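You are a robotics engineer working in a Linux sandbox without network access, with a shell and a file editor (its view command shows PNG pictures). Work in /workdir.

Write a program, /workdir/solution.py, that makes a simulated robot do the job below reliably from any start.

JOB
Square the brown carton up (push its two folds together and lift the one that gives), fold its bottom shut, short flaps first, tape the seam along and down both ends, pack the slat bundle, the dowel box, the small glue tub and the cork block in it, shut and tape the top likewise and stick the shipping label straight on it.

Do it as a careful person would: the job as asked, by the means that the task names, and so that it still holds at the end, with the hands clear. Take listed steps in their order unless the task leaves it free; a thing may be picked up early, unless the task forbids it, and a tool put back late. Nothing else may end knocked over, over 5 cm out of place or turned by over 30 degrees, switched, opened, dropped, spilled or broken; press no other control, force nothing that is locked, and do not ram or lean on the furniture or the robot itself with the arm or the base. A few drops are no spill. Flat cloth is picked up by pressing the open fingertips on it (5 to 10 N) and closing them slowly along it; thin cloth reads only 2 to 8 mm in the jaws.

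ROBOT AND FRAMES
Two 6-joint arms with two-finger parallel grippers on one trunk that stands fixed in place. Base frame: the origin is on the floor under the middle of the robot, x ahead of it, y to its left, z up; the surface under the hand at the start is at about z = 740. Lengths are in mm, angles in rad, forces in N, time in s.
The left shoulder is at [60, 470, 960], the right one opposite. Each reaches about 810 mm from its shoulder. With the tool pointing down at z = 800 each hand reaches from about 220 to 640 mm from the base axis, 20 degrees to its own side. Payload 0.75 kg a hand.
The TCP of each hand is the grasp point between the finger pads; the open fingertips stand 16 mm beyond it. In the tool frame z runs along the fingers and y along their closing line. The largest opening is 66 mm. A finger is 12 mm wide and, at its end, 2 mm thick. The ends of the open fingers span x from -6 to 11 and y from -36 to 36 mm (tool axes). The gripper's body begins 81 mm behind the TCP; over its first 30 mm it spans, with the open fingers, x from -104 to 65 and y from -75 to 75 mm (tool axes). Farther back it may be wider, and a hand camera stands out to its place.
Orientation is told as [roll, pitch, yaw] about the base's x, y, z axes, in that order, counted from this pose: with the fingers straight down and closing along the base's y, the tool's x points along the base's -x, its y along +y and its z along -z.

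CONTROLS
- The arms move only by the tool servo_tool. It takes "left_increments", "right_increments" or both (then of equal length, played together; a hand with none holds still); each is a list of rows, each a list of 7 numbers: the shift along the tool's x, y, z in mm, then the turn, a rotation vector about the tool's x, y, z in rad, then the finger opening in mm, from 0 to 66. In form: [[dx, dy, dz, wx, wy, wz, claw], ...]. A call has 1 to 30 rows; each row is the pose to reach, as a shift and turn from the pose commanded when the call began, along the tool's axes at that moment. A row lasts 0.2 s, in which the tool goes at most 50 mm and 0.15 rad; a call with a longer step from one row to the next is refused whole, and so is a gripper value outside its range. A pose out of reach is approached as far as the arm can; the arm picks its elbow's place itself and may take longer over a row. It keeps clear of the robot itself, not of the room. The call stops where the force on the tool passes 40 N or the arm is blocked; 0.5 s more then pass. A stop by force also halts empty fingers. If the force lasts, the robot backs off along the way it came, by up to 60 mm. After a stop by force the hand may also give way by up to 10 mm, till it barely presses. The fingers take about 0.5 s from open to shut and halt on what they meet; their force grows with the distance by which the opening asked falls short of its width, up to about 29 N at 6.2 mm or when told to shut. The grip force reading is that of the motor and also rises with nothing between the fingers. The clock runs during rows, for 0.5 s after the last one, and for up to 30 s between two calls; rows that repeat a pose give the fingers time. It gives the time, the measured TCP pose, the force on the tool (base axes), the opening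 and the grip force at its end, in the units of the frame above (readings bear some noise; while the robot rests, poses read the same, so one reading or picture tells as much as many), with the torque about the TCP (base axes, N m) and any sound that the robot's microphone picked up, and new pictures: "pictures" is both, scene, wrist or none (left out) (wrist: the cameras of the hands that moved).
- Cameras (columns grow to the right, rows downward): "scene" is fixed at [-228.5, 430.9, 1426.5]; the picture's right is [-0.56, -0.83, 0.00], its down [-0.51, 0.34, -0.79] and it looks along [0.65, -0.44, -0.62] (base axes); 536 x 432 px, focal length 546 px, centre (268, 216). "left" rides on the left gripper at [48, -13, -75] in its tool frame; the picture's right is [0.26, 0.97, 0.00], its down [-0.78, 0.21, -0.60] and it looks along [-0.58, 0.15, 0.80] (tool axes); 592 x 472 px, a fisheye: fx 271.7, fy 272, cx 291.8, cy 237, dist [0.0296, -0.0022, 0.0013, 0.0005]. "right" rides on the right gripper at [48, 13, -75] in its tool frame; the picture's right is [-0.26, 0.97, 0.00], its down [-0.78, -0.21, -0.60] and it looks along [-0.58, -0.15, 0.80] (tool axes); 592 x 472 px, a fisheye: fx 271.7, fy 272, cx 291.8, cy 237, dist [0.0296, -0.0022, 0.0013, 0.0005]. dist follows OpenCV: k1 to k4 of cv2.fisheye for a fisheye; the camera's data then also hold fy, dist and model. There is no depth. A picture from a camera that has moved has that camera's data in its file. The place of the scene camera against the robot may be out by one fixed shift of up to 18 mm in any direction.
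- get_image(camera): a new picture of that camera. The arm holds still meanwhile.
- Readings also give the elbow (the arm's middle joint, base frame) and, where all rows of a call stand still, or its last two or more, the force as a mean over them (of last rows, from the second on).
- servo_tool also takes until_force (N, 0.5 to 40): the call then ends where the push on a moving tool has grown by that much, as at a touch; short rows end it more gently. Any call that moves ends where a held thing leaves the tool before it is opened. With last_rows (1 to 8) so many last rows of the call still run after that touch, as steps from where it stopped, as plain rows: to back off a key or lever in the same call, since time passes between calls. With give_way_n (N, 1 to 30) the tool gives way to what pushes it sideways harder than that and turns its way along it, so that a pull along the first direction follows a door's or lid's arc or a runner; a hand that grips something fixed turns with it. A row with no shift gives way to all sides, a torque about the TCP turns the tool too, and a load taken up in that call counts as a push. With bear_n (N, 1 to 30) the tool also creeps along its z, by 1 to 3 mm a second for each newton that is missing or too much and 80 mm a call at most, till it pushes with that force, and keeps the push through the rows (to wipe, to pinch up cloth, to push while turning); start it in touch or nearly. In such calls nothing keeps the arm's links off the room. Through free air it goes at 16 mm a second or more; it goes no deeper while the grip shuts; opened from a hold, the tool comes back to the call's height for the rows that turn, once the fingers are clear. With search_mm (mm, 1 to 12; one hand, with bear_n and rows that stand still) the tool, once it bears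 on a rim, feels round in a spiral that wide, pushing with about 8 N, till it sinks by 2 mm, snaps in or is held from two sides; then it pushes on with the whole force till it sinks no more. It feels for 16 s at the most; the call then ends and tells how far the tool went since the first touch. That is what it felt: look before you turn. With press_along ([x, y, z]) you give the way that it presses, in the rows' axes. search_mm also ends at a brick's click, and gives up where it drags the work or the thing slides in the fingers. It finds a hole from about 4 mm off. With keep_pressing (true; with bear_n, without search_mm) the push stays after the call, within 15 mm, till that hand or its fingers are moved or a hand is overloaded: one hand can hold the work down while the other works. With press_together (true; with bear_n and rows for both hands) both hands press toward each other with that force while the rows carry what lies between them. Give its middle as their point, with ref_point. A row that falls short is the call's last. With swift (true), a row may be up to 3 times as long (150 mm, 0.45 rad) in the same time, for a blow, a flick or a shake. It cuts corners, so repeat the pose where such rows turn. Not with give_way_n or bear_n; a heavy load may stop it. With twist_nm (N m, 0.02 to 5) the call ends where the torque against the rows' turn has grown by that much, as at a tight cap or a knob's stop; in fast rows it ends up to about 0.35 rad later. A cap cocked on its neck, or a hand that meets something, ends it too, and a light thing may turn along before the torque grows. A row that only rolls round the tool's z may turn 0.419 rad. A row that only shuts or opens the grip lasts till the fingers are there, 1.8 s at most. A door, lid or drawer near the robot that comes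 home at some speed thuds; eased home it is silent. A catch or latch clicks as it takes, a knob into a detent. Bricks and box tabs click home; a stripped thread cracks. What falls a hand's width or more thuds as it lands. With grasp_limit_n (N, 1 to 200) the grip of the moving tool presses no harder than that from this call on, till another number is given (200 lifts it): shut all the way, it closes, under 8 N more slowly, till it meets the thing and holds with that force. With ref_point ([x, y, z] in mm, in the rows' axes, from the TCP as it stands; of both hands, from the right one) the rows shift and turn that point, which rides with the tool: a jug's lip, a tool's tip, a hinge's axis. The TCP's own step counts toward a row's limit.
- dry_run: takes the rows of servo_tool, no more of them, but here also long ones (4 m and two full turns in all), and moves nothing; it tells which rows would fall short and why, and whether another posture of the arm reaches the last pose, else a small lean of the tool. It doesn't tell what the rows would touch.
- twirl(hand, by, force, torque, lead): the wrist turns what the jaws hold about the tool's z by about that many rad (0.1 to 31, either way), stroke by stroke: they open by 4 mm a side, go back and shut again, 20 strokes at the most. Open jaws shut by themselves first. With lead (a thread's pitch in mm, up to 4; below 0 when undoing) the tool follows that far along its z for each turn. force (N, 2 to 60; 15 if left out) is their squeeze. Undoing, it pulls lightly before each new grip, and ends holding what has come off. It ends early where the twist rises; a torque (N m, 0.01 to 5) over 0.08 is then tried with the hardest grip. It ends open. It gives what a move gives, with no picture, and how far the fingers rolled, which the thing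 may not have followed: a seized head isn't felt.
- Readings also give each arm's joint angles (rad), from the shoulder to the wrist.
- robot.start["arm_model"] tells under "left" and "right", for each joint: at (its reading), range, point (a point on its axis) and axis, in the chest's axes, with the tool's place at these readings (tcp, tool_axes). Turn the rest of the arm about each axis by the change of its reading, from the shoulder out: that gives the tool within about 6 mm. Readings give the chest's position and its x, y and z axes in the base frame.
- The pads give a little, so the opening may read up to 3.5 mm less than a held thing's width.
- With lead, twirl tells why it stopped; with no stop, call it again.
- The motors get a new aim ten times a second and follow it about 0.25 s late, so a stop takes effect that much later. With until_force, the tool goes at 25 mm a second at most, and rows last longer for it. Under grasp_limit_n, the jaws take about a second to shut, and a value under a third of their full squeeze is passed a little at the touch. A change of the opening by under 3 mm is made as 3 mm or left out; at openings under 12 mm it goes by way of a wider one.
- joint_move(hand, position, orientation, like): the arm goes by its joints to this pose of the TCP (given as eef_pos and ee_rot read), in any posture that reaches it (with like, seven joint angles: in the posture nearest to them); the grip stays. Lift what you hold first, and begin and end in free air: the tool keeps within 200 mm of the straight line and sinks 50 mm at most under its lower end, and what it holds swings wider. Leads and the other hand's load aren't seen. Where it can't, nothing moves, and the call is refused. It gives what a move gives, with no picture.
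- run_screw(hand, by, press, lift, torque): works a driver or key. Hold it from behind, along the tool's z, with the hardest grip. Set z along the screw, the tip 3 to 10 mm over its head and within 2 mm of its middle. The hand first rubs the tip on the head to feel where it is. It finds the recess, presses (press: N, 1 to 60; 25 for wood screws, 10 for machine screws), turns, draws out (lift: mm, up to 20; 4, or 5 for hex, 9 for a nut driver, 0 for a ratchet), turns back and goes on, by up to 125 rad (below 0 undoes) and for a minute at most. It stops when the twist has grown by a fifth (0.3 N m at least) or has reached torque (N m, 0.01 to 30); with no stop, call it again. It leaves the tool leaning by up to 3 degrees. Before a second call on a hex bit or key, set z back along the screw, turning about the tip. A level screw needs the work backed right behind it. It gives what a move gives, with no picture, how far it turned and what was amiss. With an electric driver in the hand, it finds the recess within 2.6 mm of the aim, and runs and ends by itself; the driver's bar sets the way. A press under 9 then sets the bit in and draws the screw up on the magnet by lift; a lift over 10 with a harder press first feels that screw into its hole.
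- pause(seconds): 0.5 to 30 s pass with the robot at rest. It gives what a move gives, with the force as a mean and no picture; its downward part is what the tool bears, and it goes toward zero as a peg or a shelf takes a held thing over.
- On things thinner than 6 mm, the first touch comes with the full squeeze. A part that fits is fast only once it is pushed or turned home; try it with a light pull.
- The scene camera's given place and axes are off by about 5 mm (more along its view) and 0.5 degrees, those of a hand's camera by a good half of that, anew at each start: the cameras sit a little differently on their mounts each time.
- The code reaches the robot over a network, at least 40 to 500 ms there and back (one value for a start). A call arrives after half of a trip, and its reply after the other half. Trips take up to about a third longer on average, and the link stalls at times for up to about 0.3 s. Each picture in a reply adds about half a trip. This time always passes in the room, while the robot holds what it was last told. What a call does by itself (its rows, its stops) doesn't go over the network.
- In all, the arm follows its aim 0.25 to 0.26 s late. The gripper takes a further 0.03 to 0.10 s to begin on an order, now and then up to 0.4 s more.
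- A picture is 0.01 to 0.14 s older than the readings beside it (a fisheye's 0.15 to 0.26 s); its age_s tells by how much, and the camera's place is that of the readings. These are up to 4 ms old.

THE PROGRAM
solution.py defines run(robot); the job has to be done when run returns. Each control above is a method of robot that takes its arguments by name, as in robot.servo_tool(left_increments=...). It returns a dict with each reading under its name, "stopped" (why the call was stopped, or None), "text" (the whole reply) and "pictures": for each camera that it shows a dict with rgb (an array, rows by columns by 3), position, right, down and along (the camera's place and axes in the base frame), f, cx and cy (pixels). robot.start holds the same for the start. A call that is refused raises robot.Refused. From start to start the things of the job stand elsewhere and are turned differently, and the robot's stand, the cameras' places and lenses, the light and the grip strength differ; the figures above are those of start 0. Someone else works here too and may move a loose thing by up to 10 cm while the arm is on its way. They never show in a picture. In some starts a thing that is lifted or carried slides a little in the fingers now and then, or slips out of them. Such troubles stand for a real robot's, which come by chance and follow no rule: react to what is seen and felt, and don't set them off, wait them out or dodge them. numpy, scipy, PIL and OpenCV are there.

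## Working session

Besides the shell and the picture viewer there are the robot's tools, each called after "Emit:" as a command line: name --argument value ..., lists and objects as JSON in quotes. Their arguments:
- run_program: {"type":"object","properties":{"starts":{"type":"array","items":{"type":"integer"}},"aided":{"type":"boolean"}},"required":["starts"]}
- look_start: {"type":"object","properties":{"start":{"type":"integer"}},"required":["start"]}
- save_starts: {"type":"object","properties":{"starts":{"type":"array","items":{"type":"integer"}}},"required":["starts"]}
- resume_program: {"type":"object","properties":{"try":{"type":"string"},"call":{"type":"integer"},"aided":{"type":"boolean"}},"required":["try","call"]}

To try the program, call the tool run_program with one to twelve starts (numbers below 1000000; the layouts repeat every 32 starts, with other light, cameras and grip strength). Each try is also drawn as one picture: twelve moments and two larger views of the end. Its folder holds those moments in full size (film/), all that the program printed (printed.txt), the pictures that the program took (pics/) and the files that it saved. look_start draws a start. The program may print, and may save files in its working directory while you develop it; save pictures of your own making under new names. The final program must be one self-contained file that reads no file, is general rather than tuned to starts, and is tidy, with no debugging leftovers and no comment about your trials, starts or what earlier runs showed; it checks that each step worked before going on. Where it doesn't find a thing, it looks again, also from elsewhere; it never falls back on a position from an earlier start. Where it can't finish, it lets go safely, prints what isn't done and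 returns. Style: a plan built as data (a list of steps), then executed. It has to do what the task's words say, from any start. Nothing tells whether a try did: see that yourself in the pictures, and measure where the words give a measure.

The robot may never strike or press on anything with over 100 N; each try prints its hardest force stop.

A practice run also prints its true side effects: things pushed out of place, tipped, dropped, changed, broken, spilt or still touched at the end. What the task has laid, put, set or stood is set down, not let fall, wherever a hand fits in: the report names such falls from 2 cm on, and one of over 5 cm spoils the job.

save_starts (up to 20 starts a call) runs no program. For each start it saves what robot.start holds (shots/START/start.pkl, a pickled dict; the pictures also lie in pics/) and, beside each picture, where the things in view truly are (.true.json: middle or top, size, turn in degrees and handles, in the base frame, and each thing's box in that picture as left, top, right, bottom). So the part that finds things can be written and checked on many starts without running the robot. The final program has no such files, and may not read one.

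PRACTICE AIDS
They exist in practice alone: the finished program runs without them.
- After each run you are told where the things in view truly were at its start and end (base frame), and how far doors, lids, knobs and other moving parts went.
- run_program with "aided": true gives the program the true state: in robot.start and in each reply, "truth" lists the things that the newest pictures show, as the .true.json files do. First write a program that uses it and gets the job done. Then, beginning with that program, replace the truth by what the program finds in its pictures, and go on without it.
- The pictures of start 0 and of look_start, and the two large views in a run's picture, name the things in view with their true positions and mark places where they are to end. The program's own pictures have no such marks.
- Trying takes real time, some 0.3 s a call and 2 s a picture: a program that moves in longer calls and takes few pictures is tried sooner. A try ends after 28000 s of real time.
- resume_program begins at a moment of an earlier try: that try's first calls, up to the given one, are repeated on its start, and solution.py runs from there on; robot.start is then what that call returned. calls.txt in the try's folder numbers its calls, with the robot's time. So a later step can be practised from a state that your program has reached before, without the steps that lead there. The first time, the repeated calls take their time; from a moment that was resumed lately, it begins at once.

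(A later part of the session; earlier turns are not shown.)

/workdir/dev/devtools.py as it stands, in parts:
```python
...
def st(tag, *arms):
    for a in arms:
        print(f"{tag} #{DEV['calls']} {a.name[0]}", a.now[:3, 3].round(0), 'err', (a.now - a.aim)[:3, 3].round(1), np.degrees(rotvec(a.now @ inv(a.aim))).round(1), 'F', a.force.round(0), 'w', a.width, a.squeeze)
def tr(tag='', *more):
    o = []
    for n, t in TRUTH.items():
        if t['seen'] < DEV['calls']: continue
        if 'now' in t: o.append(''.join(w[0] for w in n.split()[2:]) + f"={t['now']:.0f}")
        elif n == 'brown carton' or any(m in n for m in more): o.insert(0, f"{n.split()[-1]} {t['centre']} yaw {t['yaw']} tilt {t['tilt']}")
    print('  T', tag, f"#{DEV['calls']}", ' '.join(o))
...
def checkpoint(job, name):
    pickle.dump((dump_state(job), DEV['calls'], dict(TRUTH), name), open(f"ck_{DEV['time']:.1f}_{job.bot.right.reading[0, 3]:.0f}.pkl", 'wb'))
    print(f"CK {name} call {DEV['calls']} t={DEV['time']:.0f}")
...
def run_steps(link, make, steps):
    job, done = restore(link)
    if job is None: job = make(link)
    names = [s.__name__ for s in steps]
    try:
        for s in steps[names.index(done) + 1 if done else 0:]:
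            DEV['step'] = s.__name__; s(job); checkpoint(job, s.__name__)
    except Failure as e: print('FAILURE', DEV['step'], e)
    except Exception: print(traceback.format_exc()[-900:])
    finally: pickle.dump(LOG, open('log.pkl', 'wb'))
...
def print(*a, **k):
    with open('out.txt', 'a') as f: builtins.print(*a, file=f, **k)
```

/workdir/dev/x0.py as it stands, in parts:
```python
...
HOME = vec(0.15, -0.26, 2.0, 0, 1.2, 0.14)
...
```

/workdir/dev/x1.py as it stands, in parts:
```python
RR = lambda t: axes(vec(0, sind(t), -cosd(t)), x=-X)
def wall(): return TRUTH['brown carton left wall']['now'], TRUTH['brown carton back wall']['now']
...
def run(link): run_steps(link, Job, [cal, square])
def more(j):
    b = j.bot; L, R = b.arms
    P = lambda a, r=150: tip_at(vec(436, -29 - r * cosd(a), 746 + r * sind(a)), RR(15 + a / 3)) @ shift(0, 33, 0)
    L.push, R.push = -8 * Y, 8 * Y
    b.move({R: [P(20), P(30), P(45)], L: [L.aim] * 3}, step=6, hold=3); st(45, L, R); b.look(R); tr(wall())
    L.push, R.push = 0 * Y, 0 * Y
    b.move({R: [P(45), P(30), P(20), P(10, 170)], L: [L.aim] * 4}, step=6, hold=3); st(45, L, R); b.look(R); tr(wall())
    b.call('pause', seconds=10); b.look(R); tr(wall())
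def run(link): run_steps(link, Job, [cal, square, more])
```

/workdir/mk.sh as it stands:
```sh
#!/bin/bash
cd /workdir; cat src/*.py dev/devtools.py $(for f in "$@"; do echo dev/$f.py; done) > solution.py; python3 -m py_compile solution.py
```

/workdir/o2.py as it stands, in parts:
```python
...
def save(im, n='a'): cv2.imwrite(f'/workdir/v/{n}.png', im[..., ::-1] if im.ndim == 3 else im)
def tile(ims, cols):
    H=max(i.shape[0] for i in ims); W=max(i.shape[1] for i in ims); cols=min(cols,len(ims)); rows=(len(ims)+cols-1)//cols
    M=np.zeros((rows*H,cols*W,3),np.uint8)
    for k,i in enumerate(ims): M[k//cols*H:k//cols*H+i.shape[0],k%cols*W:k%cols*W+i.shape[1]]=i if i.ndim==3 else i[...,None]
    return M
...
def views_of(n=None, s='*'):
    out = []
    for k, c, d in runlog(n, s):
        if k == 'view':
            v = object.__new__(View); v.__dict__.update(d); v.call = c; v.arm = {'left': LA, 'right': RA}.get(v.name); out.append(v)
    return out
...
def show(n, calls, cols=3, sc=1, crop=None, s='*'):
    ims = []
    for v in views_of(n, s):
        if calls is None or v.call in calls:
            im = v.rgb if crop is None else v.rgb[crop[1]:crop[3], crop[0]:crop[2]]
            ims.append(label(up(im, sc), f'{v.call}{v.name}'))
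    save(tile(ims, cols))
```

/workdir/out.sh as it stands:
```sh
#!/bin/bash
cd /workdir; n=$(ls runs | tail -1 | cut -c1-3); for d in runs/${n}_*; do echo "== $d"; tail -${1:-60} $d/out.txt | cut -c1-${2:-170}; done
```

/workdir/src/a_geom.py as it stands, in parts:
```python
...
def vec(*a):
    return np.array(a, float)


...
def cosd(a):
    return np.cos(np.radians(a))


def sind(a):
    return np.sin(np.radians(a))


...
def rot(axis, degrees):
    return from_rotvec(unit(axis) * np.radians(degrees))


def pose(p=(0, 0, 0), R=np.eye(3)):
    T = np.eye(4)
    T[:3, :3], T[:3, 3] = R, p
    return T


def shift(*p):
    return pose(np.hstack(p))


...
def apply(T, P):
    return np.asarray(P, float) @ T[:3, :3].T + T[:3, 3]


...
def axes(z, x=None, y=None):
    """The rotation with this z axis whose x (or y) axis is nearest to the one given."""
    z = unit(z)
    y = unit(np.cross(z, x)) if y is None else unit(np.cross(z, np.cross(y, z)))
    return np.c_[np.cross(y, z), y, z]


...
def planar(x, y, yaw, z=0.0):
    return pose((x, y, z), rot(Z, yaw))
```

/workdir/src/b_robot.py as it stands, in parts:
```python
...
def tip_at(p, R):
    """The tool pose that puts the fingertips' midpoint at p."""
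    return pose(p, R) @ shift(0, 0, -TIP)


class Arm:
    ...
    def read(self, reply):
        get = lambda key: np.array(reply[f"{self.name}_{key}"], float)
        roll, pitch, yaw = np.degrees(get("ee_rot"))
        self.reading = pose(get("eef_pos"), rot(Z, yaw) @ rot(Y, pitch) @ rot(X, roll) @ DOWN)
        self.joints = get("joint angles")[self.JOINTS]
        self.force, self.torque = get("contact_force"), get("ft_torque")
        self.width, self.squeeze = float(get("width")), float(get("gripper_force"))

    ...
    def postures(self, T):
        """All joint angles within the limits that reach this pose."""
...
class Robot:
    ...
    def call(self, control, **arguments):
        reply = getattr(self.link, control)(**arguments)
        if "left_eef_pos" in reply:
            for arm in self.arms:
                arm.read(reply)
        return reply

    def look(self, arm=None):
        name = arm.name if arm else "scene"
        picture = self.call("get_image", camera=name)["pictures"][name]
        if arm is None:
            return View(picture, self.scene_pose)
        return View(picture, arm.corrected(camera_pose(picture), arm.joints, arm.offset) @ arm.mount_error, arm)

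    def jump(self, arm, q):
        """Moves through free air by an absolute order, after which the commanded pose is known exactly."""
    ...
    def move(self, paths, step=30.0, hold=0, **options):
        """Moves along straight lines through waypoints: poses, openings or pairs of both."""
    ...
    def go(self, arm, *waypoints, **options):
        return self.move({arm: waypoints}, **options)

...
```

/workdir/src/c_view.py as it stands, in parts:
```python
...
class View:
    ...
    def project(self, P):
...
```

Emit:
resume_program --try "019_start15" --call 49 --aided true

```text
start 15: the program ran to its end; ended at 108 s after 6 calls; force stops 0; side effects: pk carton is still touched; picture: runs/020_start15/film.png
truly, at the start (base frame, mm): brown carton middle [433.0, 75.0, 742.0], turned -90.0 degrees; slat bundle middle [451.0, 364.0, 755.0], turned -178.0 degrees; brown carton inside top [393.0, 75.0, 818.0], turned -90.0 degrees; dowel box middle [431.0, 476.0, 757.0], turned 71.0 degrees; small glue tub middle [609.0, 54.0, 757.0], turned 3.0 degrees; cork block middle [610.0, 206.0, 754.0], turned 98.0 degrees; shipping label middle [493.0, -445.0, 815.0], turned -90.0 degrees; brown carton back bottom flap middle [349.0, -75.0, 751.0], turned to 0.0 degrees (shut 90.0, open 0.0); brown carton back wall middle [433.0, -75.0, 751.0], turned to 178.0 degrees (shut 90.0, open 0.0); brown carton left wall middle [433.0, 110.0, 748.0], turned to 2.0 degrees (shut 90.0, open 0.0); brown carton left top flap middle [513.0, 110.0, 748.0], turned to 0.0 degrees (shut 90.0, open 0.0); brown carton left bottom flap middle [353.0, 110.0, 748.0], turned to 0.0 degrees (shut 90.0, open 0.0); brown carton front bottom flap middle [349.0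, 75.0, 742.0], turned to 0.0 degrees (shut 90.0, open 0.0); brown carton back top flap middle [517.0, -75.0, 751.0], turned to 0.0 degrees (shut 90.0, open 0.0); brown carton front top flap middle [517.0, 75.0, 742.0], turned to 0.0 degrees (shut 90.0, open 0.0); red tape gun middle [462.0, -291.0, 769.0], turned 10.0 degrees
truly, at the end (base frame, mm): brown carton middle [439.0, 84.0, 742.0], turned -89.0 degrees; slat bundle middle [451.0, 364.0, 755.0], turned -178.0 degrees; brown carton inside top [400.0, 83.0, 818.0], turned -89.0 degrees; dowel box middle [431.0, 476.0, 757.0], turned 71.0 degrees; small glue tub middle [609.0, 54.0, 757.0], turned 3.0 degrees; cork block middle [610.0, 206.0, 754.0], turned 98.0 degrees; shipping label middle [493.0, -445.0, 815.0], turned -90.0 degrees; brown carton right wall middle [443.0, -99.0, 762.0], turned to 15.5 degrees (shut 90.0, open 0.0); brown carton left wall middle [438.0, 122.0, 766.0], turned to 15.5 degrees (shut 90.0, open 0.0); brown carton right bottom flap middle [363.0, -100.0, 762.0], turned to 0.2 degrees (shut 90.0, open 0.0); brown carton back wall middle [442.0, -60.0, 786.0], turned to 164.5 degrees (shut 90.0, open 0.0); brown carton left bottom flap middle [358.0, 120.0, 766.0], turned to 0.0 degrees (shut 90.0, open 0.0); brown carton left top flap middle [518.0, 124.0, 766.0], turned to 0.0 degrees (shut 90.0, open 0.0); brown carton right top flap middle [523.0, -97.0, 762.0], turned to -0.0 degrees (shut 90.0, open 0.0); brown carton back bottom flap middle [359.0, -62.0, 786.0], turned to 0.0 degrees (shut 90.0, open 0.0); red tape gun middle [462.0, -291.0, 769.0], turned 10.0 degrees
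truly, parts that move: brown carton back bottom flap turns from 90 (shut) to 0 (open) degrees: 0 at the start, 0 to 0 on the way, 0 at the end; brown carton back wall turns from 90 (shut) to 0 (open) degrees: 178 at the start, 131.6 to 178 on the way, 164.5 at the end; brown carton left wall turns from 90 (shut) to 0 (open) degrees: 2 at the start, 2 to 48.4 on the way, 15.5 at the end; brown carton left top flap turns from 90 (shut) to 0 (open) degrees: 0 at the start, 0 to 0 on the way, 0 at the end; brown carton left bottom flap turns from 90 (shut) to 0 (open) degrees: 0 at the start, 0 to 0 on the way, 0 at the end; brown carton front bottom flap turns from 90 (shut) to 0 (open) degrees: 0 at the start, 0 to 0.3 on the way, 0.3 at the end; brown carton back top flap turns from 90 (shut) to 0 (open) degrees: 0 at the start, 0 to 0 on the way, 0 at the end; brown carton front top flap turns from 90 (shut) to 0 (open) degrees: 0 at the start, 0 to 0 on the way, 0 at the end
```

```bash
cd /workdir && ./out.sh 60; head -3 runs/019*/calls.txt | cut -c1-150;  tail -2 runs/019*/calls.txt | cut -c1-150
```

```text
== runs/020_start15
restored 019_start15/ck_87.0_435.pkl square 0.1
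45 #50 l [436. 199. 756.] err [ 3.3 -2.   1.9] [-0.1 -0.7 -0.4] F [-1.  9.  6.] w 0.0 24.9
45 #50 r [ 436. -112.  888.] err [-0.3  2.9  5.5] [ 0.6 -0.6  0.5] F [-0. -7. -0.] w 66.0 0.1
  T (48.4, 131.6) #51 carton [439.0, 84.0, 742.0] yaw -89.0 tilt 0 lw=48 bw=132 lbf=0 bbf=0 ltf=0 btf=0 rbf=0 rw=48 rtf=-0
45 #52 l [436. 199. 756.] err [ 3.4 -2.3  1.9] [-0.3 -0.7 -0.4] F [-1.  1.  2.] w 0.0 25.0
45 #52 r [ 434. -170.  800.] err [-2.2  0.2 -1.4] [0.  0.  0.1] F [2. 1. 1.] w 66.0 0.0
  T (15.5, 164.5) #53 carton [439.0, 84.0, 742.0] yaw -89.0 tilt 0 lw=16 bw=164 lbf=0 bbf=0 ltf=0 rbf=0 rw=16 rtf=-0
  T (15.5, 164.5) #55 carton [439.0, 84.0, 742.0] yaw -89.0 tilt 0 lw=16 bw=164 lbf=0 bbf=0 ltf=0 rbf=0 rw=16 rtf=-0
CK more call 55 t=107
1 1.4 s joint_move
2 3.2 s joint_move
3 3.3 s get_image
48 87.0 s servo_tool
49 87.1 s get_image
```

```bash
cd /workdir
cat > dev/x2.py <<'EOF'
def eye_pose(arm, eye, target, y):
    return pose(eye, axes(vec(*target) - eye, y=y) @ rot(Y, 15)) @ shift(-arm.mount[:3, 3])
def visit(b, arm, T):
    qs = arm.postures(T)
    if not qs: print('unreachable', T[:3, 3]); return False
    b.jump(arm, min(qs, key=lambda q: abs(q - arm.q).sum() - 3 * (q[4] > 0))); b.go(arm, arm.aim); return True
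def gun(j):
    b = j.bot; L, R = b.arms
    for eye, tg, y in (((440, -300, 1010), (460, -295, 780), Y), ((560, -270, 910), (565, -270, 790), Y), ((540, -130, 870), (540, -280, 775), X), ((600, -380, 900), (560, -280, 780), -X), ((400, -170, 880), (420, -310, 775), X), ((300, -400, 900), (430, -310, 775), Y)):
        if visit(b, R, eye_pose(R, vec(*eye), tg, y)): b.look(R); b.go(R, shift(0, 0, 100) @ R.aim)
def run(link): run_steps(link, Job, [cal, gun])
EOF
./mk.sh x0 x2
```

```text
(no output)
```

Emit:
resume_program --try "008_start15" --call 30 --aided true

```text
start 15: the program ran to its end; ended at 60 s after 7 calls; force stops 0; side effects: none; picture: runs/021_start15/film.png
truly, at the start (base frame, mm): brown carton middle [433.0, 75.0, 742.0], turned -90.0 degrees; slat bundle middle [451.0, 364.0, 755.0], turned -178.0 degrees; brown carton inside top [393.0, 75.0, 818.0], turned -90.0 degrees; dowel box middle [431.0, 476.0, 757.0], turned 71.0 degrees; small glue tub middle [609.0, 54.0, 757.0], turned 3.0 degrees; cork block middle [610.0, 206.0, 754.0], turned 98.0 degrees; shipping label middle [493.0, -445.0, 815.0], turned -90.0 degrees; brown carton back bottom flap middle [349.0, -75.0, 751.0], turned to 0.0 degrees (shut 90.0, open 0.0); brown carton back wall middle [433.0, -75.0, 751.0], turned to 178.0 degrees (shut 90.0, open 0.0); brown carton left wall middle [433.0, 110.0, 748.0], turned to 2.0 degrees (shut 90.0, open 0.0); brown carton left top flap middle [513.0, 110.0, 748.0], turned to 0.0 degrees (shut 90.0, open 0.0); brown carton left bottom flap middle [353.0, 110.0, 748.0], turned to 0.0 degrees (shut 90.0, open 0.0); brown carton front bottom flap middle [349.0, 75.0, 742.0], turned to 0.0 degrees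 (shut 90.0, open 0.0); brown carton back top flap middle [517.0, -75.0, 751.0], turned to 0.0 degrees (shut 90.0, open 0.0); brown carton front top flap middle [517.0, 75.0, 742.0], turned to 0.0 degrees (shut 90.0, open 0.0); red tape gun middle [462.0, -291.0, 769.0], turned 10.0 degrees
truly, at the end (base frame, mm): brown carton middle [433.0, 75.0, 742.0], turned -90.0 degrees; slat bundle middle [451.0, 364.0, 755.0], turned -178.0 degrees; brown carton inside top [393.0, 75.0, 818.0], turned -90.0 degrees; dowel box middle [431.0, 476.0, 757.0], turned 71.0 degrees; small glue tub middle [609.0, 54.0, 757.0], turned 3.0 degrees; cork block middle [610.0, 206.0, 754.0], turned 98.0 degrees; shipping label middle [493.0, -445.0, 815.0], turned -90.0 degrees; red tape gun middle [462.0, -291.0, 769.0], turned 10.0 degrees; label feeder middle [519.0, -445.0, 777.0], turned -90.0 degrees; brown carton right top flap middle [513.0, -110.0, 744.0], turned to -0.0 degrees (shut 90.0, open 0.0); brown carton back top flap middle [517.0, -75.0, 751.0], turned to 0.0 degrees (shut 90.0, open 0.0); brown carton back wall middle [433.0, -75.0, 751.0], turned to 178.0 degrees (shut 90.0, open 0.0); brown carton right bottom flap middle [353.0, -110.0, 744.0], turned to -0.0 degrees (shut 90.0, open 0.0); brown carton back bottom flap middle [349.0, -75.0, 751.0], turned to 0.0 degrees (shut 90.0, open 0.0); leaflet middle [797.0, 0.0, 873.0], turned -90.0 degrees; brown carton front top flap middle [517.0, 75.0, 742.0], turned to 0.0 degrees (shut 90.0, open 0.0)
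truly, parts that move: brown carton back bottom flap turns from 90 (shut) to 0 (open) degrees: 0 at the start, 0 to 0 on the way, 0 at the end; brown carton back wall turns from 90 (shut) to 0 (open) degrees: 178 at the start, 178 to 178 on the way, 178 at the end; brown carton left wall turns from 90 (shut) to 0 (open) degrees: 2 at the start, 2 to 2 on the way, 2 at the end; brown carton left top flap turns from 90 (shut) to 0 (open) degrees: 0 at the start, 0 to 0 on the way, 0 at the end; brown carton left bottom flap turns from 90 (shut) to 0 (open) degrees: 0 at the start, 0 to 0 on the way, 0 at the end; brown carton front bottom flap turns from 90 (shut) to 0 (open) degrees: 0 at the start, 0 to 0 on the way, 0 at the end; brown carton back top flap turns from 90 (shut) to 0 (open) degrees: 0 at the start, 0 to 0 on the way, 0 at the end; brown carton front top flap turns from 90 (shut) to 0 (open) degrees: 0 at the start, 0 to 0 on the way, 0 at the end
```

```bash
cd /workdir && ./out.sh 60; rm -f v/a.png; python3 -c "
from o2 import *
show(None,None,3,1.1)"
```

```text
== runs/021_start15
restored 008_start15/ck_53.2_372.pkl cal 0.0
unreachable [ 590.89 -282.34  827.01]
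unreachable [ 527.66 -215.81  848.1 ]
FAILURE gun the right hand cannot reach [ 591. -305.  953.] [ 0.15  1.16  0.06  0.51  2.06 -1.33]
```

View /workdir/v/a.png

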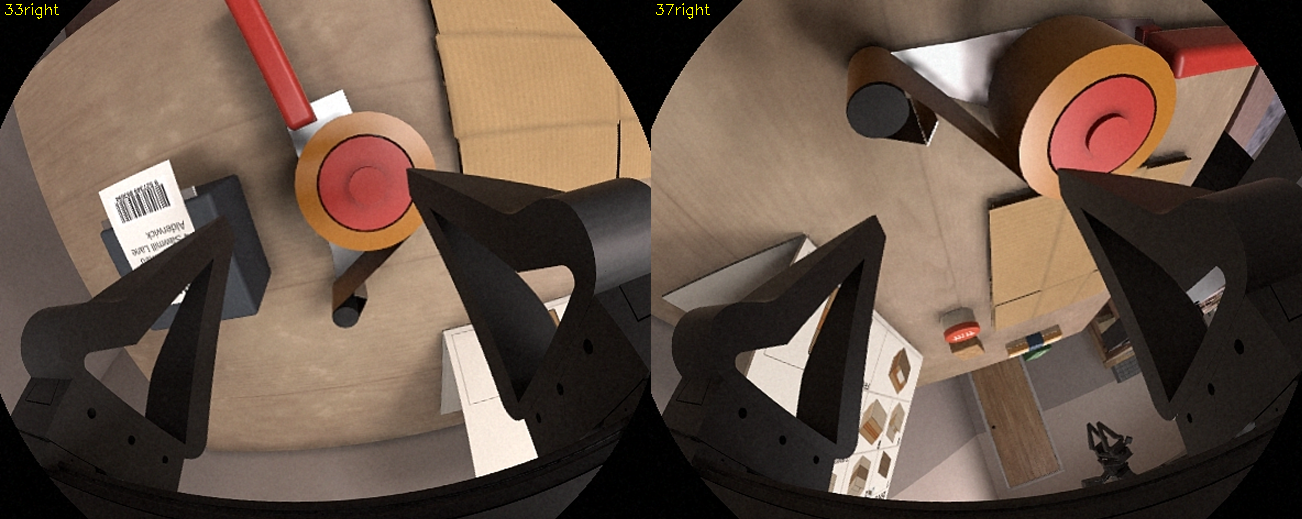

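```bash
cd /workdir && cat >> o2.py <<'EOF'
def rectify(v, T, x0, x1, y0, y1, sc=3, grid=20):
    xs, ys = np.arange(x0, x1, 1 / sc), np.arange(y1, y0, -1 / sc)
    G = np.stack([*np.meshgrid(xs, ys), np.zeros((len(ys), len(xs)))], -1)
    uv = v.project(apply(T, G)).astype(np.float32); im = cv2.remap(v.rgb, uv[..., 0], uv[..., 1], cv2.INTER_CUBIC)
    if grid:
        for x in range(int(np.ceil(x0 / grid)) * grid, int(x1), grid):
            cv2.putText(im, str(x), (int((x - x0) * sc) - 8, 10), 0, .35, (255, 255, 0), 1)
            for y in range(int(np.ceil(y0 / grid)) * grid, int(y1), grid):
                cv2.circle(im, (int((x - x0) * sc), int((y1 - y) * sc)), 1, (0, 255, 0), -1)
                cv2.putText(im, str(y), (0, int((y1 - y) * sc) + 4), 0, .35, (255, 255, 0), 1)
    return im
EOF
rm -f v/a.png; python3 - <<'EOF'
from o2 import *
a,b=views_of(21)
G=lambda z: planar(462,-291-5,10,z)
save(tile([rectify(a,G(793),-180,170,-90,90,2.5),rectify(a,G(783),-180,170,-90,90,2.5),rectify(b,G(793),-180,170,-90,90,2.5),rectify(b,G(783),-180,170,-90,90,2.5),rectify(a,G(742),-180,170,-90,90,2.5),rectify(b,G(793),70,160,-25,40,7,10)],2))
print(a.truth['red tape gun'])
EOF
```

```text
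{'name': 'red tape gun', 'centre': [462.0, -291.0, 769.0], 'size': [307.0, 125.0, 58.0], 'yaw': 10.0, 'tilt': 0, 'foot_top_z': [740.0, 798.0], 'handles': [[373.0, -324.0, 769.0]], 'seen': 33}
```

View /workdir/v/a.png

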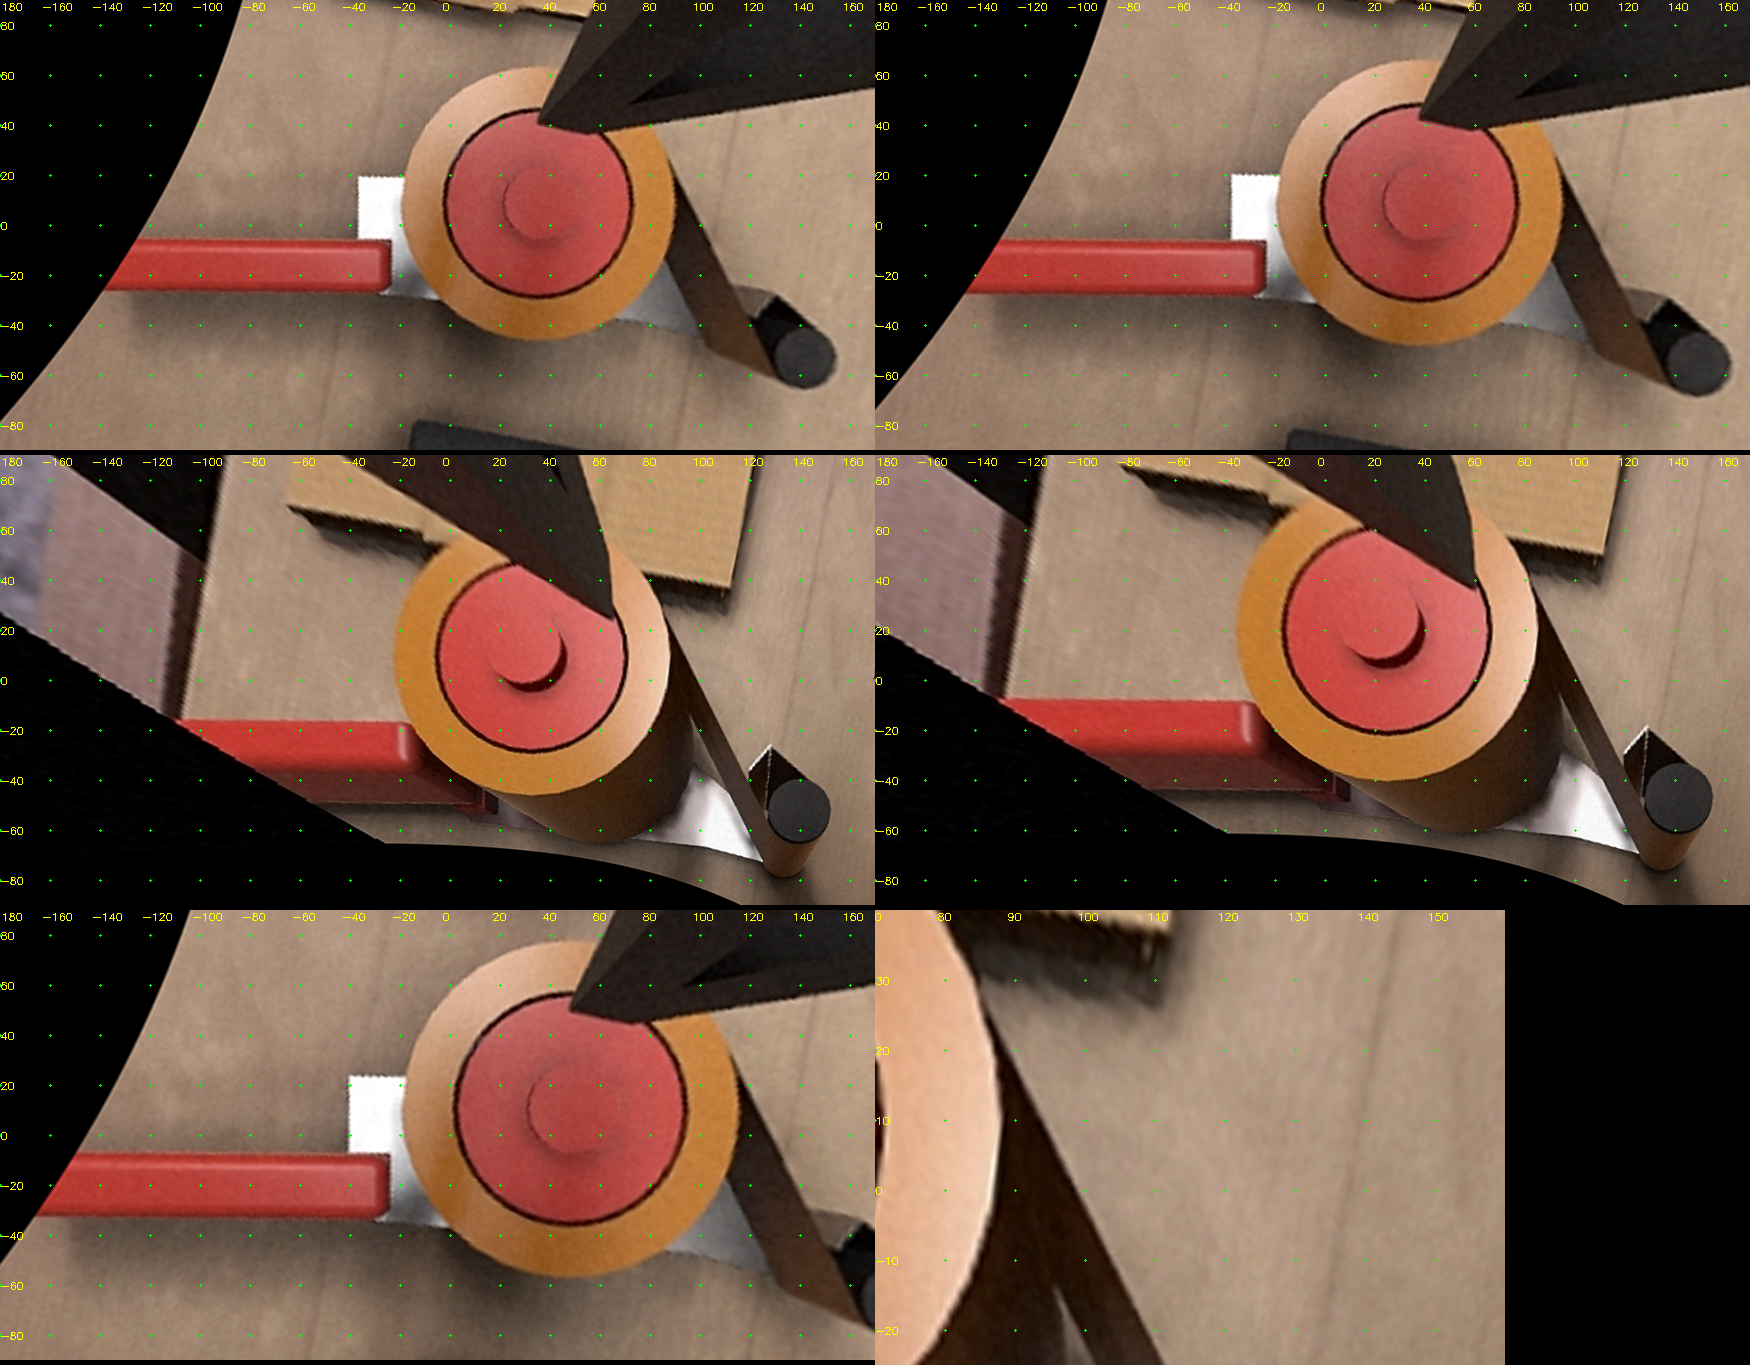

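```bash
cd /workdir
python3 - <<'EOF'
s=open('dev/x1.py').read()
s=s[:s.index('def more')]+'''def more(j):
    b = j.bot; L, R = b.arms
    P = lambda a, r=150: tip_at(vec(438, -29 - r * cosd(a), 746 + r * sind(a)), RR(15 + a / 4)) @ shift(0, 33, 0)
    L.push, R.push = -6 * Y, 6 * Y
    b.move({R: [P(20), P(30), P(45)], L: [L.aim] * 3}, step=6)
    L.push, R.push = -4 * Y, 4 * Y - 8 * Z
    b.move({R: [P(60), P(70), P(82)], L: [L.aim] * 3}, step=8, hold=2); st(82, L, R); b.look(R); tr(wall())
    L.push = 0 * Y; b.go(L, L.aim, shift(0, 15, 10) @ L.aim, shift(0, 110, 90) @ L.aim, step=15); b.look(L); tr(wall())
    R.push = -8 * Z
    for aa in ((90, 100), (110, 118), (110, 100, 90)):
        b.go(R, *map(P, aa), step=8, hold=2); st(aa[-1], R); b.look(L); tr(wall())
    R.push = 0 * Z
    b.go(R, P(90, 155), P(90, 220), step=8); b.look(R); tr(wall())
def run(link): run_steps(link, Job, [cal, square, more])
'''
open('dev/x1.py','w').write(s)
EOF
./mk.sh x0 x1
```

```text
(no output)
```

Emit:
resume_program --try "019_start15" --call 49 --aided true

```text
start 15: the program ran to its end; ended at 109 s after 13 calls; force stops 0; side effects: none; picture: runs/022_start15/film.png
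truly, at the start (base frame, mm): brown carton middle [433.0, 75.0, 742.0], turned -90.0 degrees; slat bundle middle [451.0, 364.0, 755.0], turned -178.0 degrees; brown carton inside top [393.0, 75.0, 818.0], turned -90.0 degrees; dowel box middle [431.0, 476.0, 757.0], turned 71.0 degrees; small glue tub middle [609.0, 54.0, 757.0], turned 3.0 degrees; cork block middle [610.0, 206.0, 754.0], turned 98.0 degrees; shipping label middle [493.0, -445.0, 815.0], turned -90.0 degrees; brown carton back bottom flap middle [349.0, -75.0, 751.0], turned to 0.0 degrees (shut 90.0, open 0.0); brown carton back wall middle [433.0, -75.0, 751.0], turned to 178.0 degrees (shut 90.0, open 0.0); brown carton left wall middle [433.0, 110.0, 748.0], turned to 2.0 degrees (shut 90.0, open 0.0); brown carton left top flap middle [513.0, 110.0, 748.0], turned to 0.0 degrees (shut 90.0, open 0.0); brown carton left bottom flap middle [353.0, 110.0, 748.0], turned to 0.0 degrees (shut 90.0, open 0.0); brown carton front bottom flap middle [349.0, 75.0, 742.0], turned to 0.0 degrees (shut 90.0, open 0.0); brown carton back top flap middle [517.0, -75.0, 751.0], turned to 0.0 degrees (shut 90.0, open 0.0); brown carton front top flap middle [517.0, 75.0, 742.0], turned to 0.0 degrees (shut 90.0, open 0.0); red tape gun middle [462.0, -291.0, 769.0], turned 10.0 degrees
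truly, at the end (base frame, mm): slat bundle middle [451.0, 364.0, 755.0], turned -178.0 degrees; dowel box middle [431.0, 476.0, 757.0], turned 71.0 degrees; small glue tub middle [609.0, 54.0, 757.0], turned 3.0 degrees; cork block middle [610.0, 206.0, 754.0], turned 98.0 degrees; shipping label middle [493.0, -445.0, 815.0], turned -90.0 degrees; brown carton back wall middle [442.0, 8.0, 874.0], turned to 120.9 degrees (shut 90.0, open 0.0); brown carton back bottom flap middle [358.0, 5.0, 874.0], turned to 0.0 degrees (shut 90.0, open 0.0); brown carton back top flap middle [526.0, 10.0, 874.0], turned to 0.0 degrees (shut 90.0, open 0.0); brown carton left wall middle [437.0, 157.0, 809.0], turned to 59.1 degrees (shut 90.0, open 0.0); brown carton left bottom flap middle [357.0, 155.0, 809.0], turned to 0.0 degrees (shut 90.0, open 0.0); brown carton left top flap middle [517.0, 160.0, 809.0], turned to 0.0 degrees (shut 90.0, open 0.0); brown carton right wall middle [444.0, -66.0, 807.0], turned to 59.1 degrees (shut 90.0, open 0.0); brown carton right bottom flap middle [364.0, -68.0, 807.0], turned to 0.2 degrees (shut 90.0, open 0.0); brown carton right top flap middle [524.0, -63.0, 807.0], turned to -0.0 degrees (shut 90.0, open 0.0); brown carton front bottom flap middle [356.0, 82.0, 742.0], turned to 0.3 degrees (shut 90.0, open 0.0); red tape gun middle [462.0, -291.0, 769.0], turned 10.0 degrees
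truly, parts that move: brown carton back bottom flap turns from 90 (shut) to 0 (open) degrees: 0 at the start, 0 to 0 on the way, 0 at the end; brown carton back wall turns from 90 (shut) to 0 (open) degrees: 178 at the start, 59.5 to 178 on the way, 120.9 at the end; brown carton left wall turns from 90 (shut) to 0 (open) degrees: 2 at the start, 2 to 120.5 on the way, 59.1 at the end; brown carton left top flap turns from 90 (shut) to 0 (open) degrees: 0 at the start, 0 to 0 on the way, 0 at the end; brown carton left bottom flap turns from 90 (shut) to 0 (open) degrees: 0 at the start, 0 to 0 on the way, 0 at the end; brown carton front bottom flap turns from 90 (shut) to 0 (open) degrees: 0 at the start, 0 to 0.3 on the way, 0.3 at the end; brown carton back top flap turns from 90 (shut) to 0 (open) degrees: 0 at the start, 0 to 0 on the way, 0 at the end; brown carton front top flap turns from 90 (shut) to 0 (open) degrees: 0 at the start, 0 to 0 on the way, 0 at the end
```

```bash
cd /workdir && ./out.sh 60; rm -f v/a.png; python3 -c "
from o2 import *
show(None,None,3,.8)"
```

```text
== runs/022_start15
restored 019_start15/ck_87.0_435.pkl square 0.1
82 #51 l [436. 199. 756.] err [ 3.5 -2.1  1.9] [-0.4 -0.5 -0.3] F [-1.  5.  4.] w 0.0 25.0
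82 #51 r [436. -31. 928.] err [-1.4  1.3  0.8] [-0.3 -0.1  0.4] F [ -6. -10.   5.] w 65.8 0.1
  T (84.9, 95.1) #52 carton [440.0, 83.0, 743.0] yaw -88.0 tilt 1 lw=85 bw=95 lbf=0 bbf=0 ltf=0 btf=0 rbf=0 rw=85 rtf=-0
  T (84.5, 95.5) #54 carton [439.0, 83.0, 742.0] yaw -88.0 tilt 0 lw=84 bw=96 lbf=0 bbf=0 ltf=0 btf=0 rbf=0 rw=84 rtf=-0
100 #55 r [436.  12. 927.] err [-2.2 -0.3  0.1] [-0.3 -0.1  0.3] F [-6. -7.  5.] w 65.3 0.0
  T (101.7, 78.3) #56 carton [439.0, 83.0, 742.0] yaw -88.0 tilt 0 lw=102 bw=78 lbf=0 bbf=0 ltf=0 btf=0 rbf=0 rw=102 rtf=-0
118 #57 r [435.  55. 912.] err [-3.4  1.3 -1.4] [-0.4 -0.1  0.5] F [-7. -6.  4.] w 65.3 0.0
  T (120.5, 59.5) #58 carton [439.0, 83.0, 742.0] yaw -88.0 tilt 0 lw=120 bw=60 lbf=0 bbf=0 ltf=0 btf=0 rbf=0 rw=120 rtf=-0
90 #59 r [436. -13. 929.] err [-1.9 -0.6  0.3] [0.1 0.1 0.4] F [2. 3. 7.] w 65.3 0.1
  T (91.7, 88.3) #60 carton [439.0, 83.0, 742.0] yaw -88.0 tilt 0 lw=92 bw=88 lbf=0 bbf=0 ltf=0 btf=0 rbf=0 rw=92 rtf=-0
  T (59.1, 120.9) #62 lw=59 bw=121 lbf=0 bbf=0 ltf=0 btf=0 fbf=0 rbf=0 rw=59 rtf=-0
CK more call 62 t=108
```

View /workdir/v/a.png

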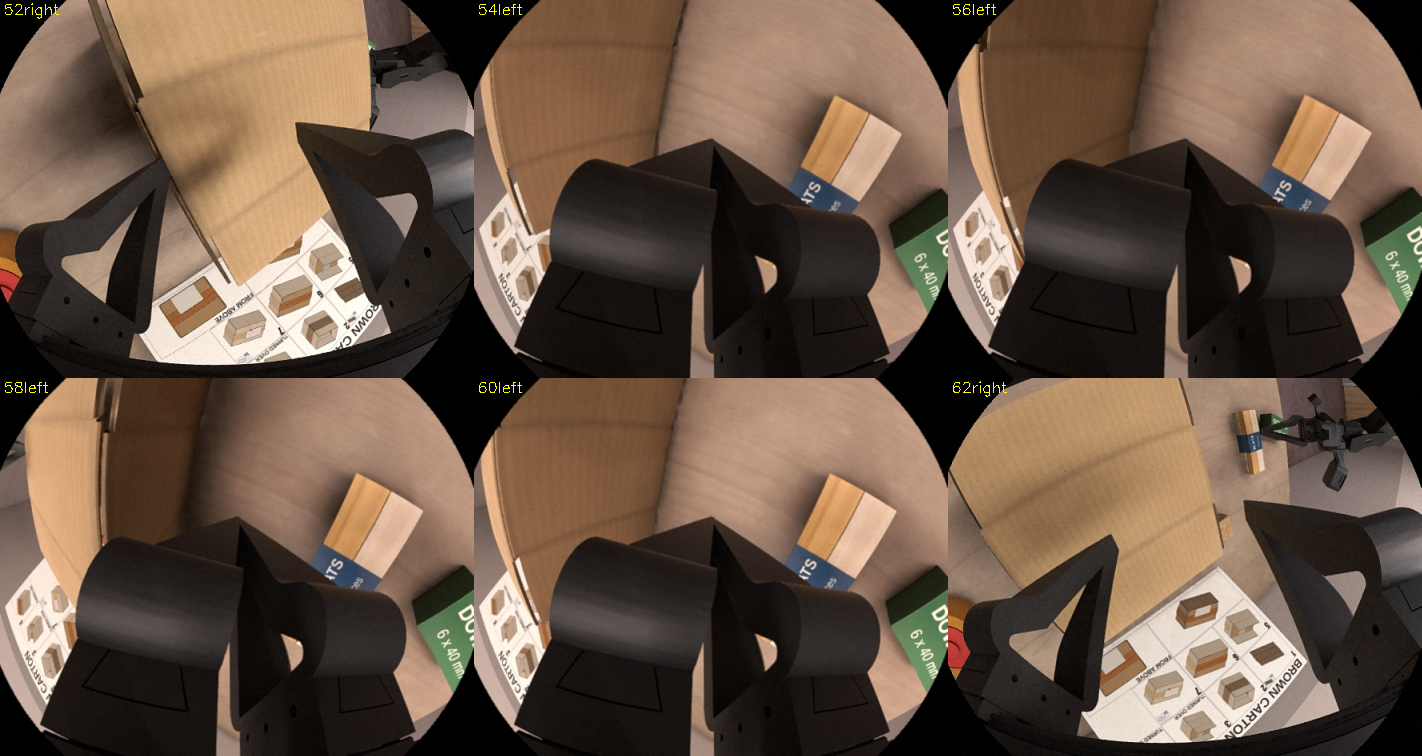

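```bash
cd /workdir
python3 - <<'EOF'
s=open('dev/x1.py').read()
s=s[:s.index('def run')]+'''def over(j):
    b = j.bot; L, R = b.arms
    b.jump(L, HOME)
    RT = lambda t: axes(vec(0, sind(t), -cosd(t)), y=-X)
    P = lambda a, up=0: tip_at(vec(440, -32 + 25 - 150 * cosd(a), 752 + up + 150 * sind(a)), RT(np.interp(a, (60, 120), (30, 48))))
    b.go(R, P(59, 80)); b.go(R, P(59), step=10)
    for top, wait in ((120, 30), (145, 0.5), (165, 0.5)):
        R.push = -8 * Z; b.go(R, R.aim, hold=3)
        a0 = wall()[0]
        R.push = -8 * Z
        b.go(R, *map(P, np.arange(a0, top + 1, 5)), step=8, hold=2); st(top, R); b.call('pause', seconds=wait); b.look(L); tr(wall())
        back = top * 0.55
        b.go(R, *map(P, np.arange(top, back, -5)), step=8, hold=1); b.look(L); tr(wall())
        R.push = 0 * Z
        b.go(R, shift(0, 0, 40) @ R.aim, step=8); b.look(L); tr(wall())
        b.go(R, P(wall()[0], 30), P(wall()[0]), step=8)
    b.go(R, shift(0, -100, 60) @ R.aim, step=8)
def run(link): run_steps(link, Job, [cal, square, more, over])
'''
open('dev/x1.py','w').write(s)
EOF
./mk.sh x0 x1
```

```text
(no output)
```

Emit:
resume_program --try "022_start15" --call 62 --aided true

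```text
start 15: the program crashed; ended at 109 s after 0 calls; force stops 0; side effects: none; picture: runs/023_start15/film.png
truly, at the start (base frame, mm): brown carton middle [433.0, 75.0, 742.0], turned -90.0 degrees; slat bundle middle [451.0, 364.0, 755.0], turned -178.0 degrees; brown carton inside top [393.0, 75.0, 818.0], turned -90.0 degrees; dowel box middle [431.0, 476.0, 757.0], turned 71.0 degrees; small glue tub middle [609.0, 54.0, 757.0], turned 3.0 degrees; cork block middle [610.0, 206.0, 754.0], turned 98.0 degrees; shipping label middle [493.0, -445.0, 815.0], turned -90.0 degrees; brown carton back bottom flap middle [349.0, -75.0, 751.0], turned to 0.0 degrees (shut 90.0, open 0.0); brown carton back wall middle [433.0, -75.0, 751.0], turned to 178.0 degrees (shut 90.0, open 0.0); brown carton left wall middle [433.0, 110.0, 748.0], turned to 2.0 degrees (shut 90.0, open 0.0); brown carton left top flap middle [513.0, 110.0, 748.0], turned to 0.0 degrees (shut 90.0, open 0.0); brown carton left bottom flap middle [353.0, 110.0, 748.0], turned to 0.0 degrees (shut 90.0, open 0.0); brown carton front bottom flap middle [349.0, 75.0, 742.0], turned to 0.0 degrees (shut 90.0, open 0.0); brown carton back top flap middle [517.0, -75.0, 751.0], turned to 0.0 degrees (shut 90.0, open 0.0); brown carton front top flap middle [517.0, 75.0, 742.0], turned to 0.0 degrees (shut 90.0, open 0.0); red tape gun middle [462.0, -291.0, 769.0], turned 10.0 degrees
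truly, at the end (base frame, mm): brown carton middle [439.0, 84.0, 742.0], turned -88.0 degrees; slat bundle middle [451.0, 364.0, 755.0], turned -178.0 degrees; dowel box middle [431.0, 476.0, 757.0], turned 71.0 degrees; small glue tub middle [609.0, 54.0, 757.0], turned 3.0 degrees; cork block middle [610.0, 206.0, 754.0], turned 98.0 degrees; shipping label middle [493.0, -445.0, 815.0], turned -90.0 degrees; brown carton back wall middle [442.0, 8.0, 874.0], turned to 120.9 degrees (shut 90.0, open 0.0); brown carton back bottom flap middle [358.0, 5.0, 874.0], turned to 0.0 degrees (shut 90.0, open 0.0); brown carton back top flap middle [526.0, 10.0, 874.0], turned to 0.0 degrees (shut 90.0, open 0.0); brown carton left wall middle [437.0, 157.0, 809.0], turned to 59.1 degrees (shut 90.0, open 0.0); brown carton left bottom flap middle [357.0, 155.0, 809.0], turned to 0.0 degrees (shut 90.0, open 0.0); brown carton left top flap middle [517.0, 160.0, 809.0], turned to 0.0 degrees (shut 90.0, open 0.0); brown carton right wall middle [444.0, -66.0, 807.0], turned to 59.1 degrees (shut 90.0, open 0.0); brown carton right bottom flap middle [364.0, -68.0, 807.0], turned to 0.2 degrees (shut 90.0, open 0.0); brown carton right top flap middle [524.0, -63.0, 807.0], turned to -0.0 degrees (shut 90.0, open 0.0); brown carton front bottom flap middle [356.0, 82.0, 742.0], turned to 0.3 degrees (shut 90.0, open 0.0)
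truly, parts that move: brown carton back bottom flap turns from 90 (shut) to 0 (open) degrees: 0 at the start, 0 to 0 on the way, 0 at the end; brown carton back wall turns from 90 (shut) to 0 (open) degrees: 178 at the start, 59.5 to 178 on the way, 120.9 at the end; brown carton left wall turns from 90 (shut) to 0 (open) degrees: 2 at the start, 2 to 120.5 on the way, 59.1 at the end; brown carton left top flap turns from 90 (shut) to 0 (open) degrees: 0 at the start, 0 to 0 on the way, 0 at the end; brown carton left bottom flap turns from 90 (shut) to 0 (open) degrees: 0 at the start, 0 to 0 on the way, 0 at the end; brown carton front bottom flap turns from 90 (shut) to 0 (open) degrees: 0 at the start, 0 to 0.3 on the way, 0.3 at the end; brown carton back top flap turns from 90 (shut) to 0 (open) degrees: 0 at the start, 0 to 0 on the way, 0 at the end; brown carton front top flap turns from 90 (shut) to 0 (open) degrees: 0 at the start, 0 to 0 on the way, 0 at the end
Traceback (most recent call last):
  File "solution.py", line 595, in run
    def run(link): run_steps(link, Job, [cal, square, more, over])
                                                      ^^^^
NameError: name 'more' is not defined
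```

```bash
cd /workdir && ./out.sh 60 130
```

```text
== runs/023_start15tail: cannot open 'runs/023_start15/out.txt' for reading: No such file or directory
```

```bash
cd /workdir && python3 - <<'EOF'
s=open('dev/devtools.py').read()
s=s.replace("names = [s.__name__ for s in steps]","names = steps.split()").replace("for s in steps[names","for s in names[names").replace("DEV['step'] = s.__name__; s(job); checkpoint(job, s.__name__)","DEV['step'] = s; globals()[s](job); checkpoint(job, s)")
open('dev/devtools.py','w').write(s)
s=open('dev/x1.py').read().replace("[cal, square, more, over]","'cal square more over'")
open('dev/x1.py','w').write(s)
EOF
./mk.sh x0 x1
```

```text
(no output)
```

Emit:
resume_program --try "022_start15" --call 62 --aided true

```text
start 15: the program ran to its end; ended at 221 s after 33 calls; force stops 0; side effects: none; picture: runs/024_start15/film.png
truly, at the start (base frame, mm): brown carton middle [433.0, 75.0, 742.0], turned -90.0 degrees; slat bundle middle [451.0, 364.0, 755.0], turned -178.0 degrees; brown carton inside top [393.0, 75.0, 818.0], turned -90.0 degrees; dowel box middle [431.0, 476.0, 757.0], turned 71.0 degrees; small glue tub middle [609.0, 54.0, 757.0], turned 3.0 degrees; cork block middle [610.0, 206.0, 754.0], turned 98.0 degrees; shipping label middle [493.0, -445.0, 815.0], turned -90.0 degrees; brown carton back bottom flap middle [349.0, -75.0, 751.0], turned to 0.0 degrees (shut 90.0, open 0.0); brown carton back wall middle [433.0, -75.0, 751.0], turned to 178.0 degrees (shut 90.0, open 0.0); brown carton left wall middle [433.0, 110.0, 748.0], turned to 2.0 degrees (shut 90.0, open 0.0); brown carton left top flap middle [513.0, 110.0, 748.0], turned to 0.0 degrees (shut 90.0, open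 0.0); brown carton left bottom flap middle [353.0, 110.0, 748.0], turned to 0.0 degrees (shut 90.0, open 0.0); brown carton front bottom flap middle [349.0, 75.0, 742.0], turned to 0.0 degrees (shut 90.0, open 0.0); brown carton back top flap middle [517.0, -75.0, 751.0], turned to 0.0 degrees (shut 90.0, open 0.0); brown carton front top flap middle [517.0, 75.0, 742.0], turned to 0.0 degrees (shut 90.0, open 0.0); red tape gun middle [462.0, -291.0, 769.0], turned 10.0 degrees
truly, at the end (base frame, mm): brown carton middle [441.0, 165.0, 742.0], turned -86.0 degrees; slat bundle middle [451.0, 364.0, 755.0], turned -178.0 degrees; brown carton inside top [401.0, 162.0, 818.0], turned -86.0 degrees; dowel box middle [431.0, 476.0, 757.0], turned 71.0 degrees; small glue tub middle [609.0, 54.0, 757.0], turned 3.0 degrees; cork block middle [610.0, 206.0, 754.0], turned 98.0 degrees; shipping label middle [493.0, -445.0, 815.0], turned -90.0 degrees; red tape gun middle [462.0, -291.0, 769.0], turned 10.0 degrees; label feeder middle [519.0, -445.0, 777.0], turned -90.0 degrees; brown carton right wall middle [455.0, -16.0, 766.0], turned to 19.1 degrees (shut 90.0, open 0.0); brown carton right bottom flap middle [375.0, -22.0, 767.0], turned to 0.2 degrees (shut 90.0, open 0.0); brown carton right top flap middle [534.0, -9.0, 766.0], turned to -0.0 degrees (shut 90.0, open 0.0); brown carton back wall middle [452.0, 24.0, 795.0], turned to 160.9 degrees (shut 90.0, open 0.0); brown carton back bottom flap middle [368.0, 17.0, 795.0], turned to 0.0 degrees (shut 90.0, open 0.0); brown carton back top flap middle [535.0, 30.0, 795.0], turned to 0.0 degrees (shut 90.0, open 0.0); brown carton left bottom flap middle [358.0, 199.0, 770.0], turned to 0.0 degrees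 (shut 90.0, open 0.0)
truly, parts that move: brown carton back bottom flap turns from 90 (shut) to 0 (open) degrees: 0 at the start, 0 to 0 on the way, 0 at the end; brown carton back wall turns from 90 (shut) to 0 (open) degrees: 178 at the start, 120.9 to 178 on the way, 160.9 at the end; brown carton left wall turns from 90 (shut) to 0 (open) degrees: 2 at the start, 2 to 59.1 on the way, 19.1 at the end; brown carton left top flap turns from 90 (shut) to 0 (open) degrees: 0 at the start, 0 to 0 on the way, 0 at the end; brown carton left bottom flap turns from 90 (shut) to 0 (open) degrees: 0 at the start, 0 to 0 on the way, 0 at the end; brown carton front bottom flap turns from 90 (shut) to 0 (open) degrees: 0 at the start, 0 to 0.3 on the way, 0.3 at the end; brown carton back top flap turns from 90 (shut) to 0 (open) degrees: 0 at the start, 0 to 0 on the way, 0 at the end; brown carton front top flap turns from 90 (shut) to 0 (open) degrees: 0 at the start, 0 to 0 on the way, 0 at the end
```

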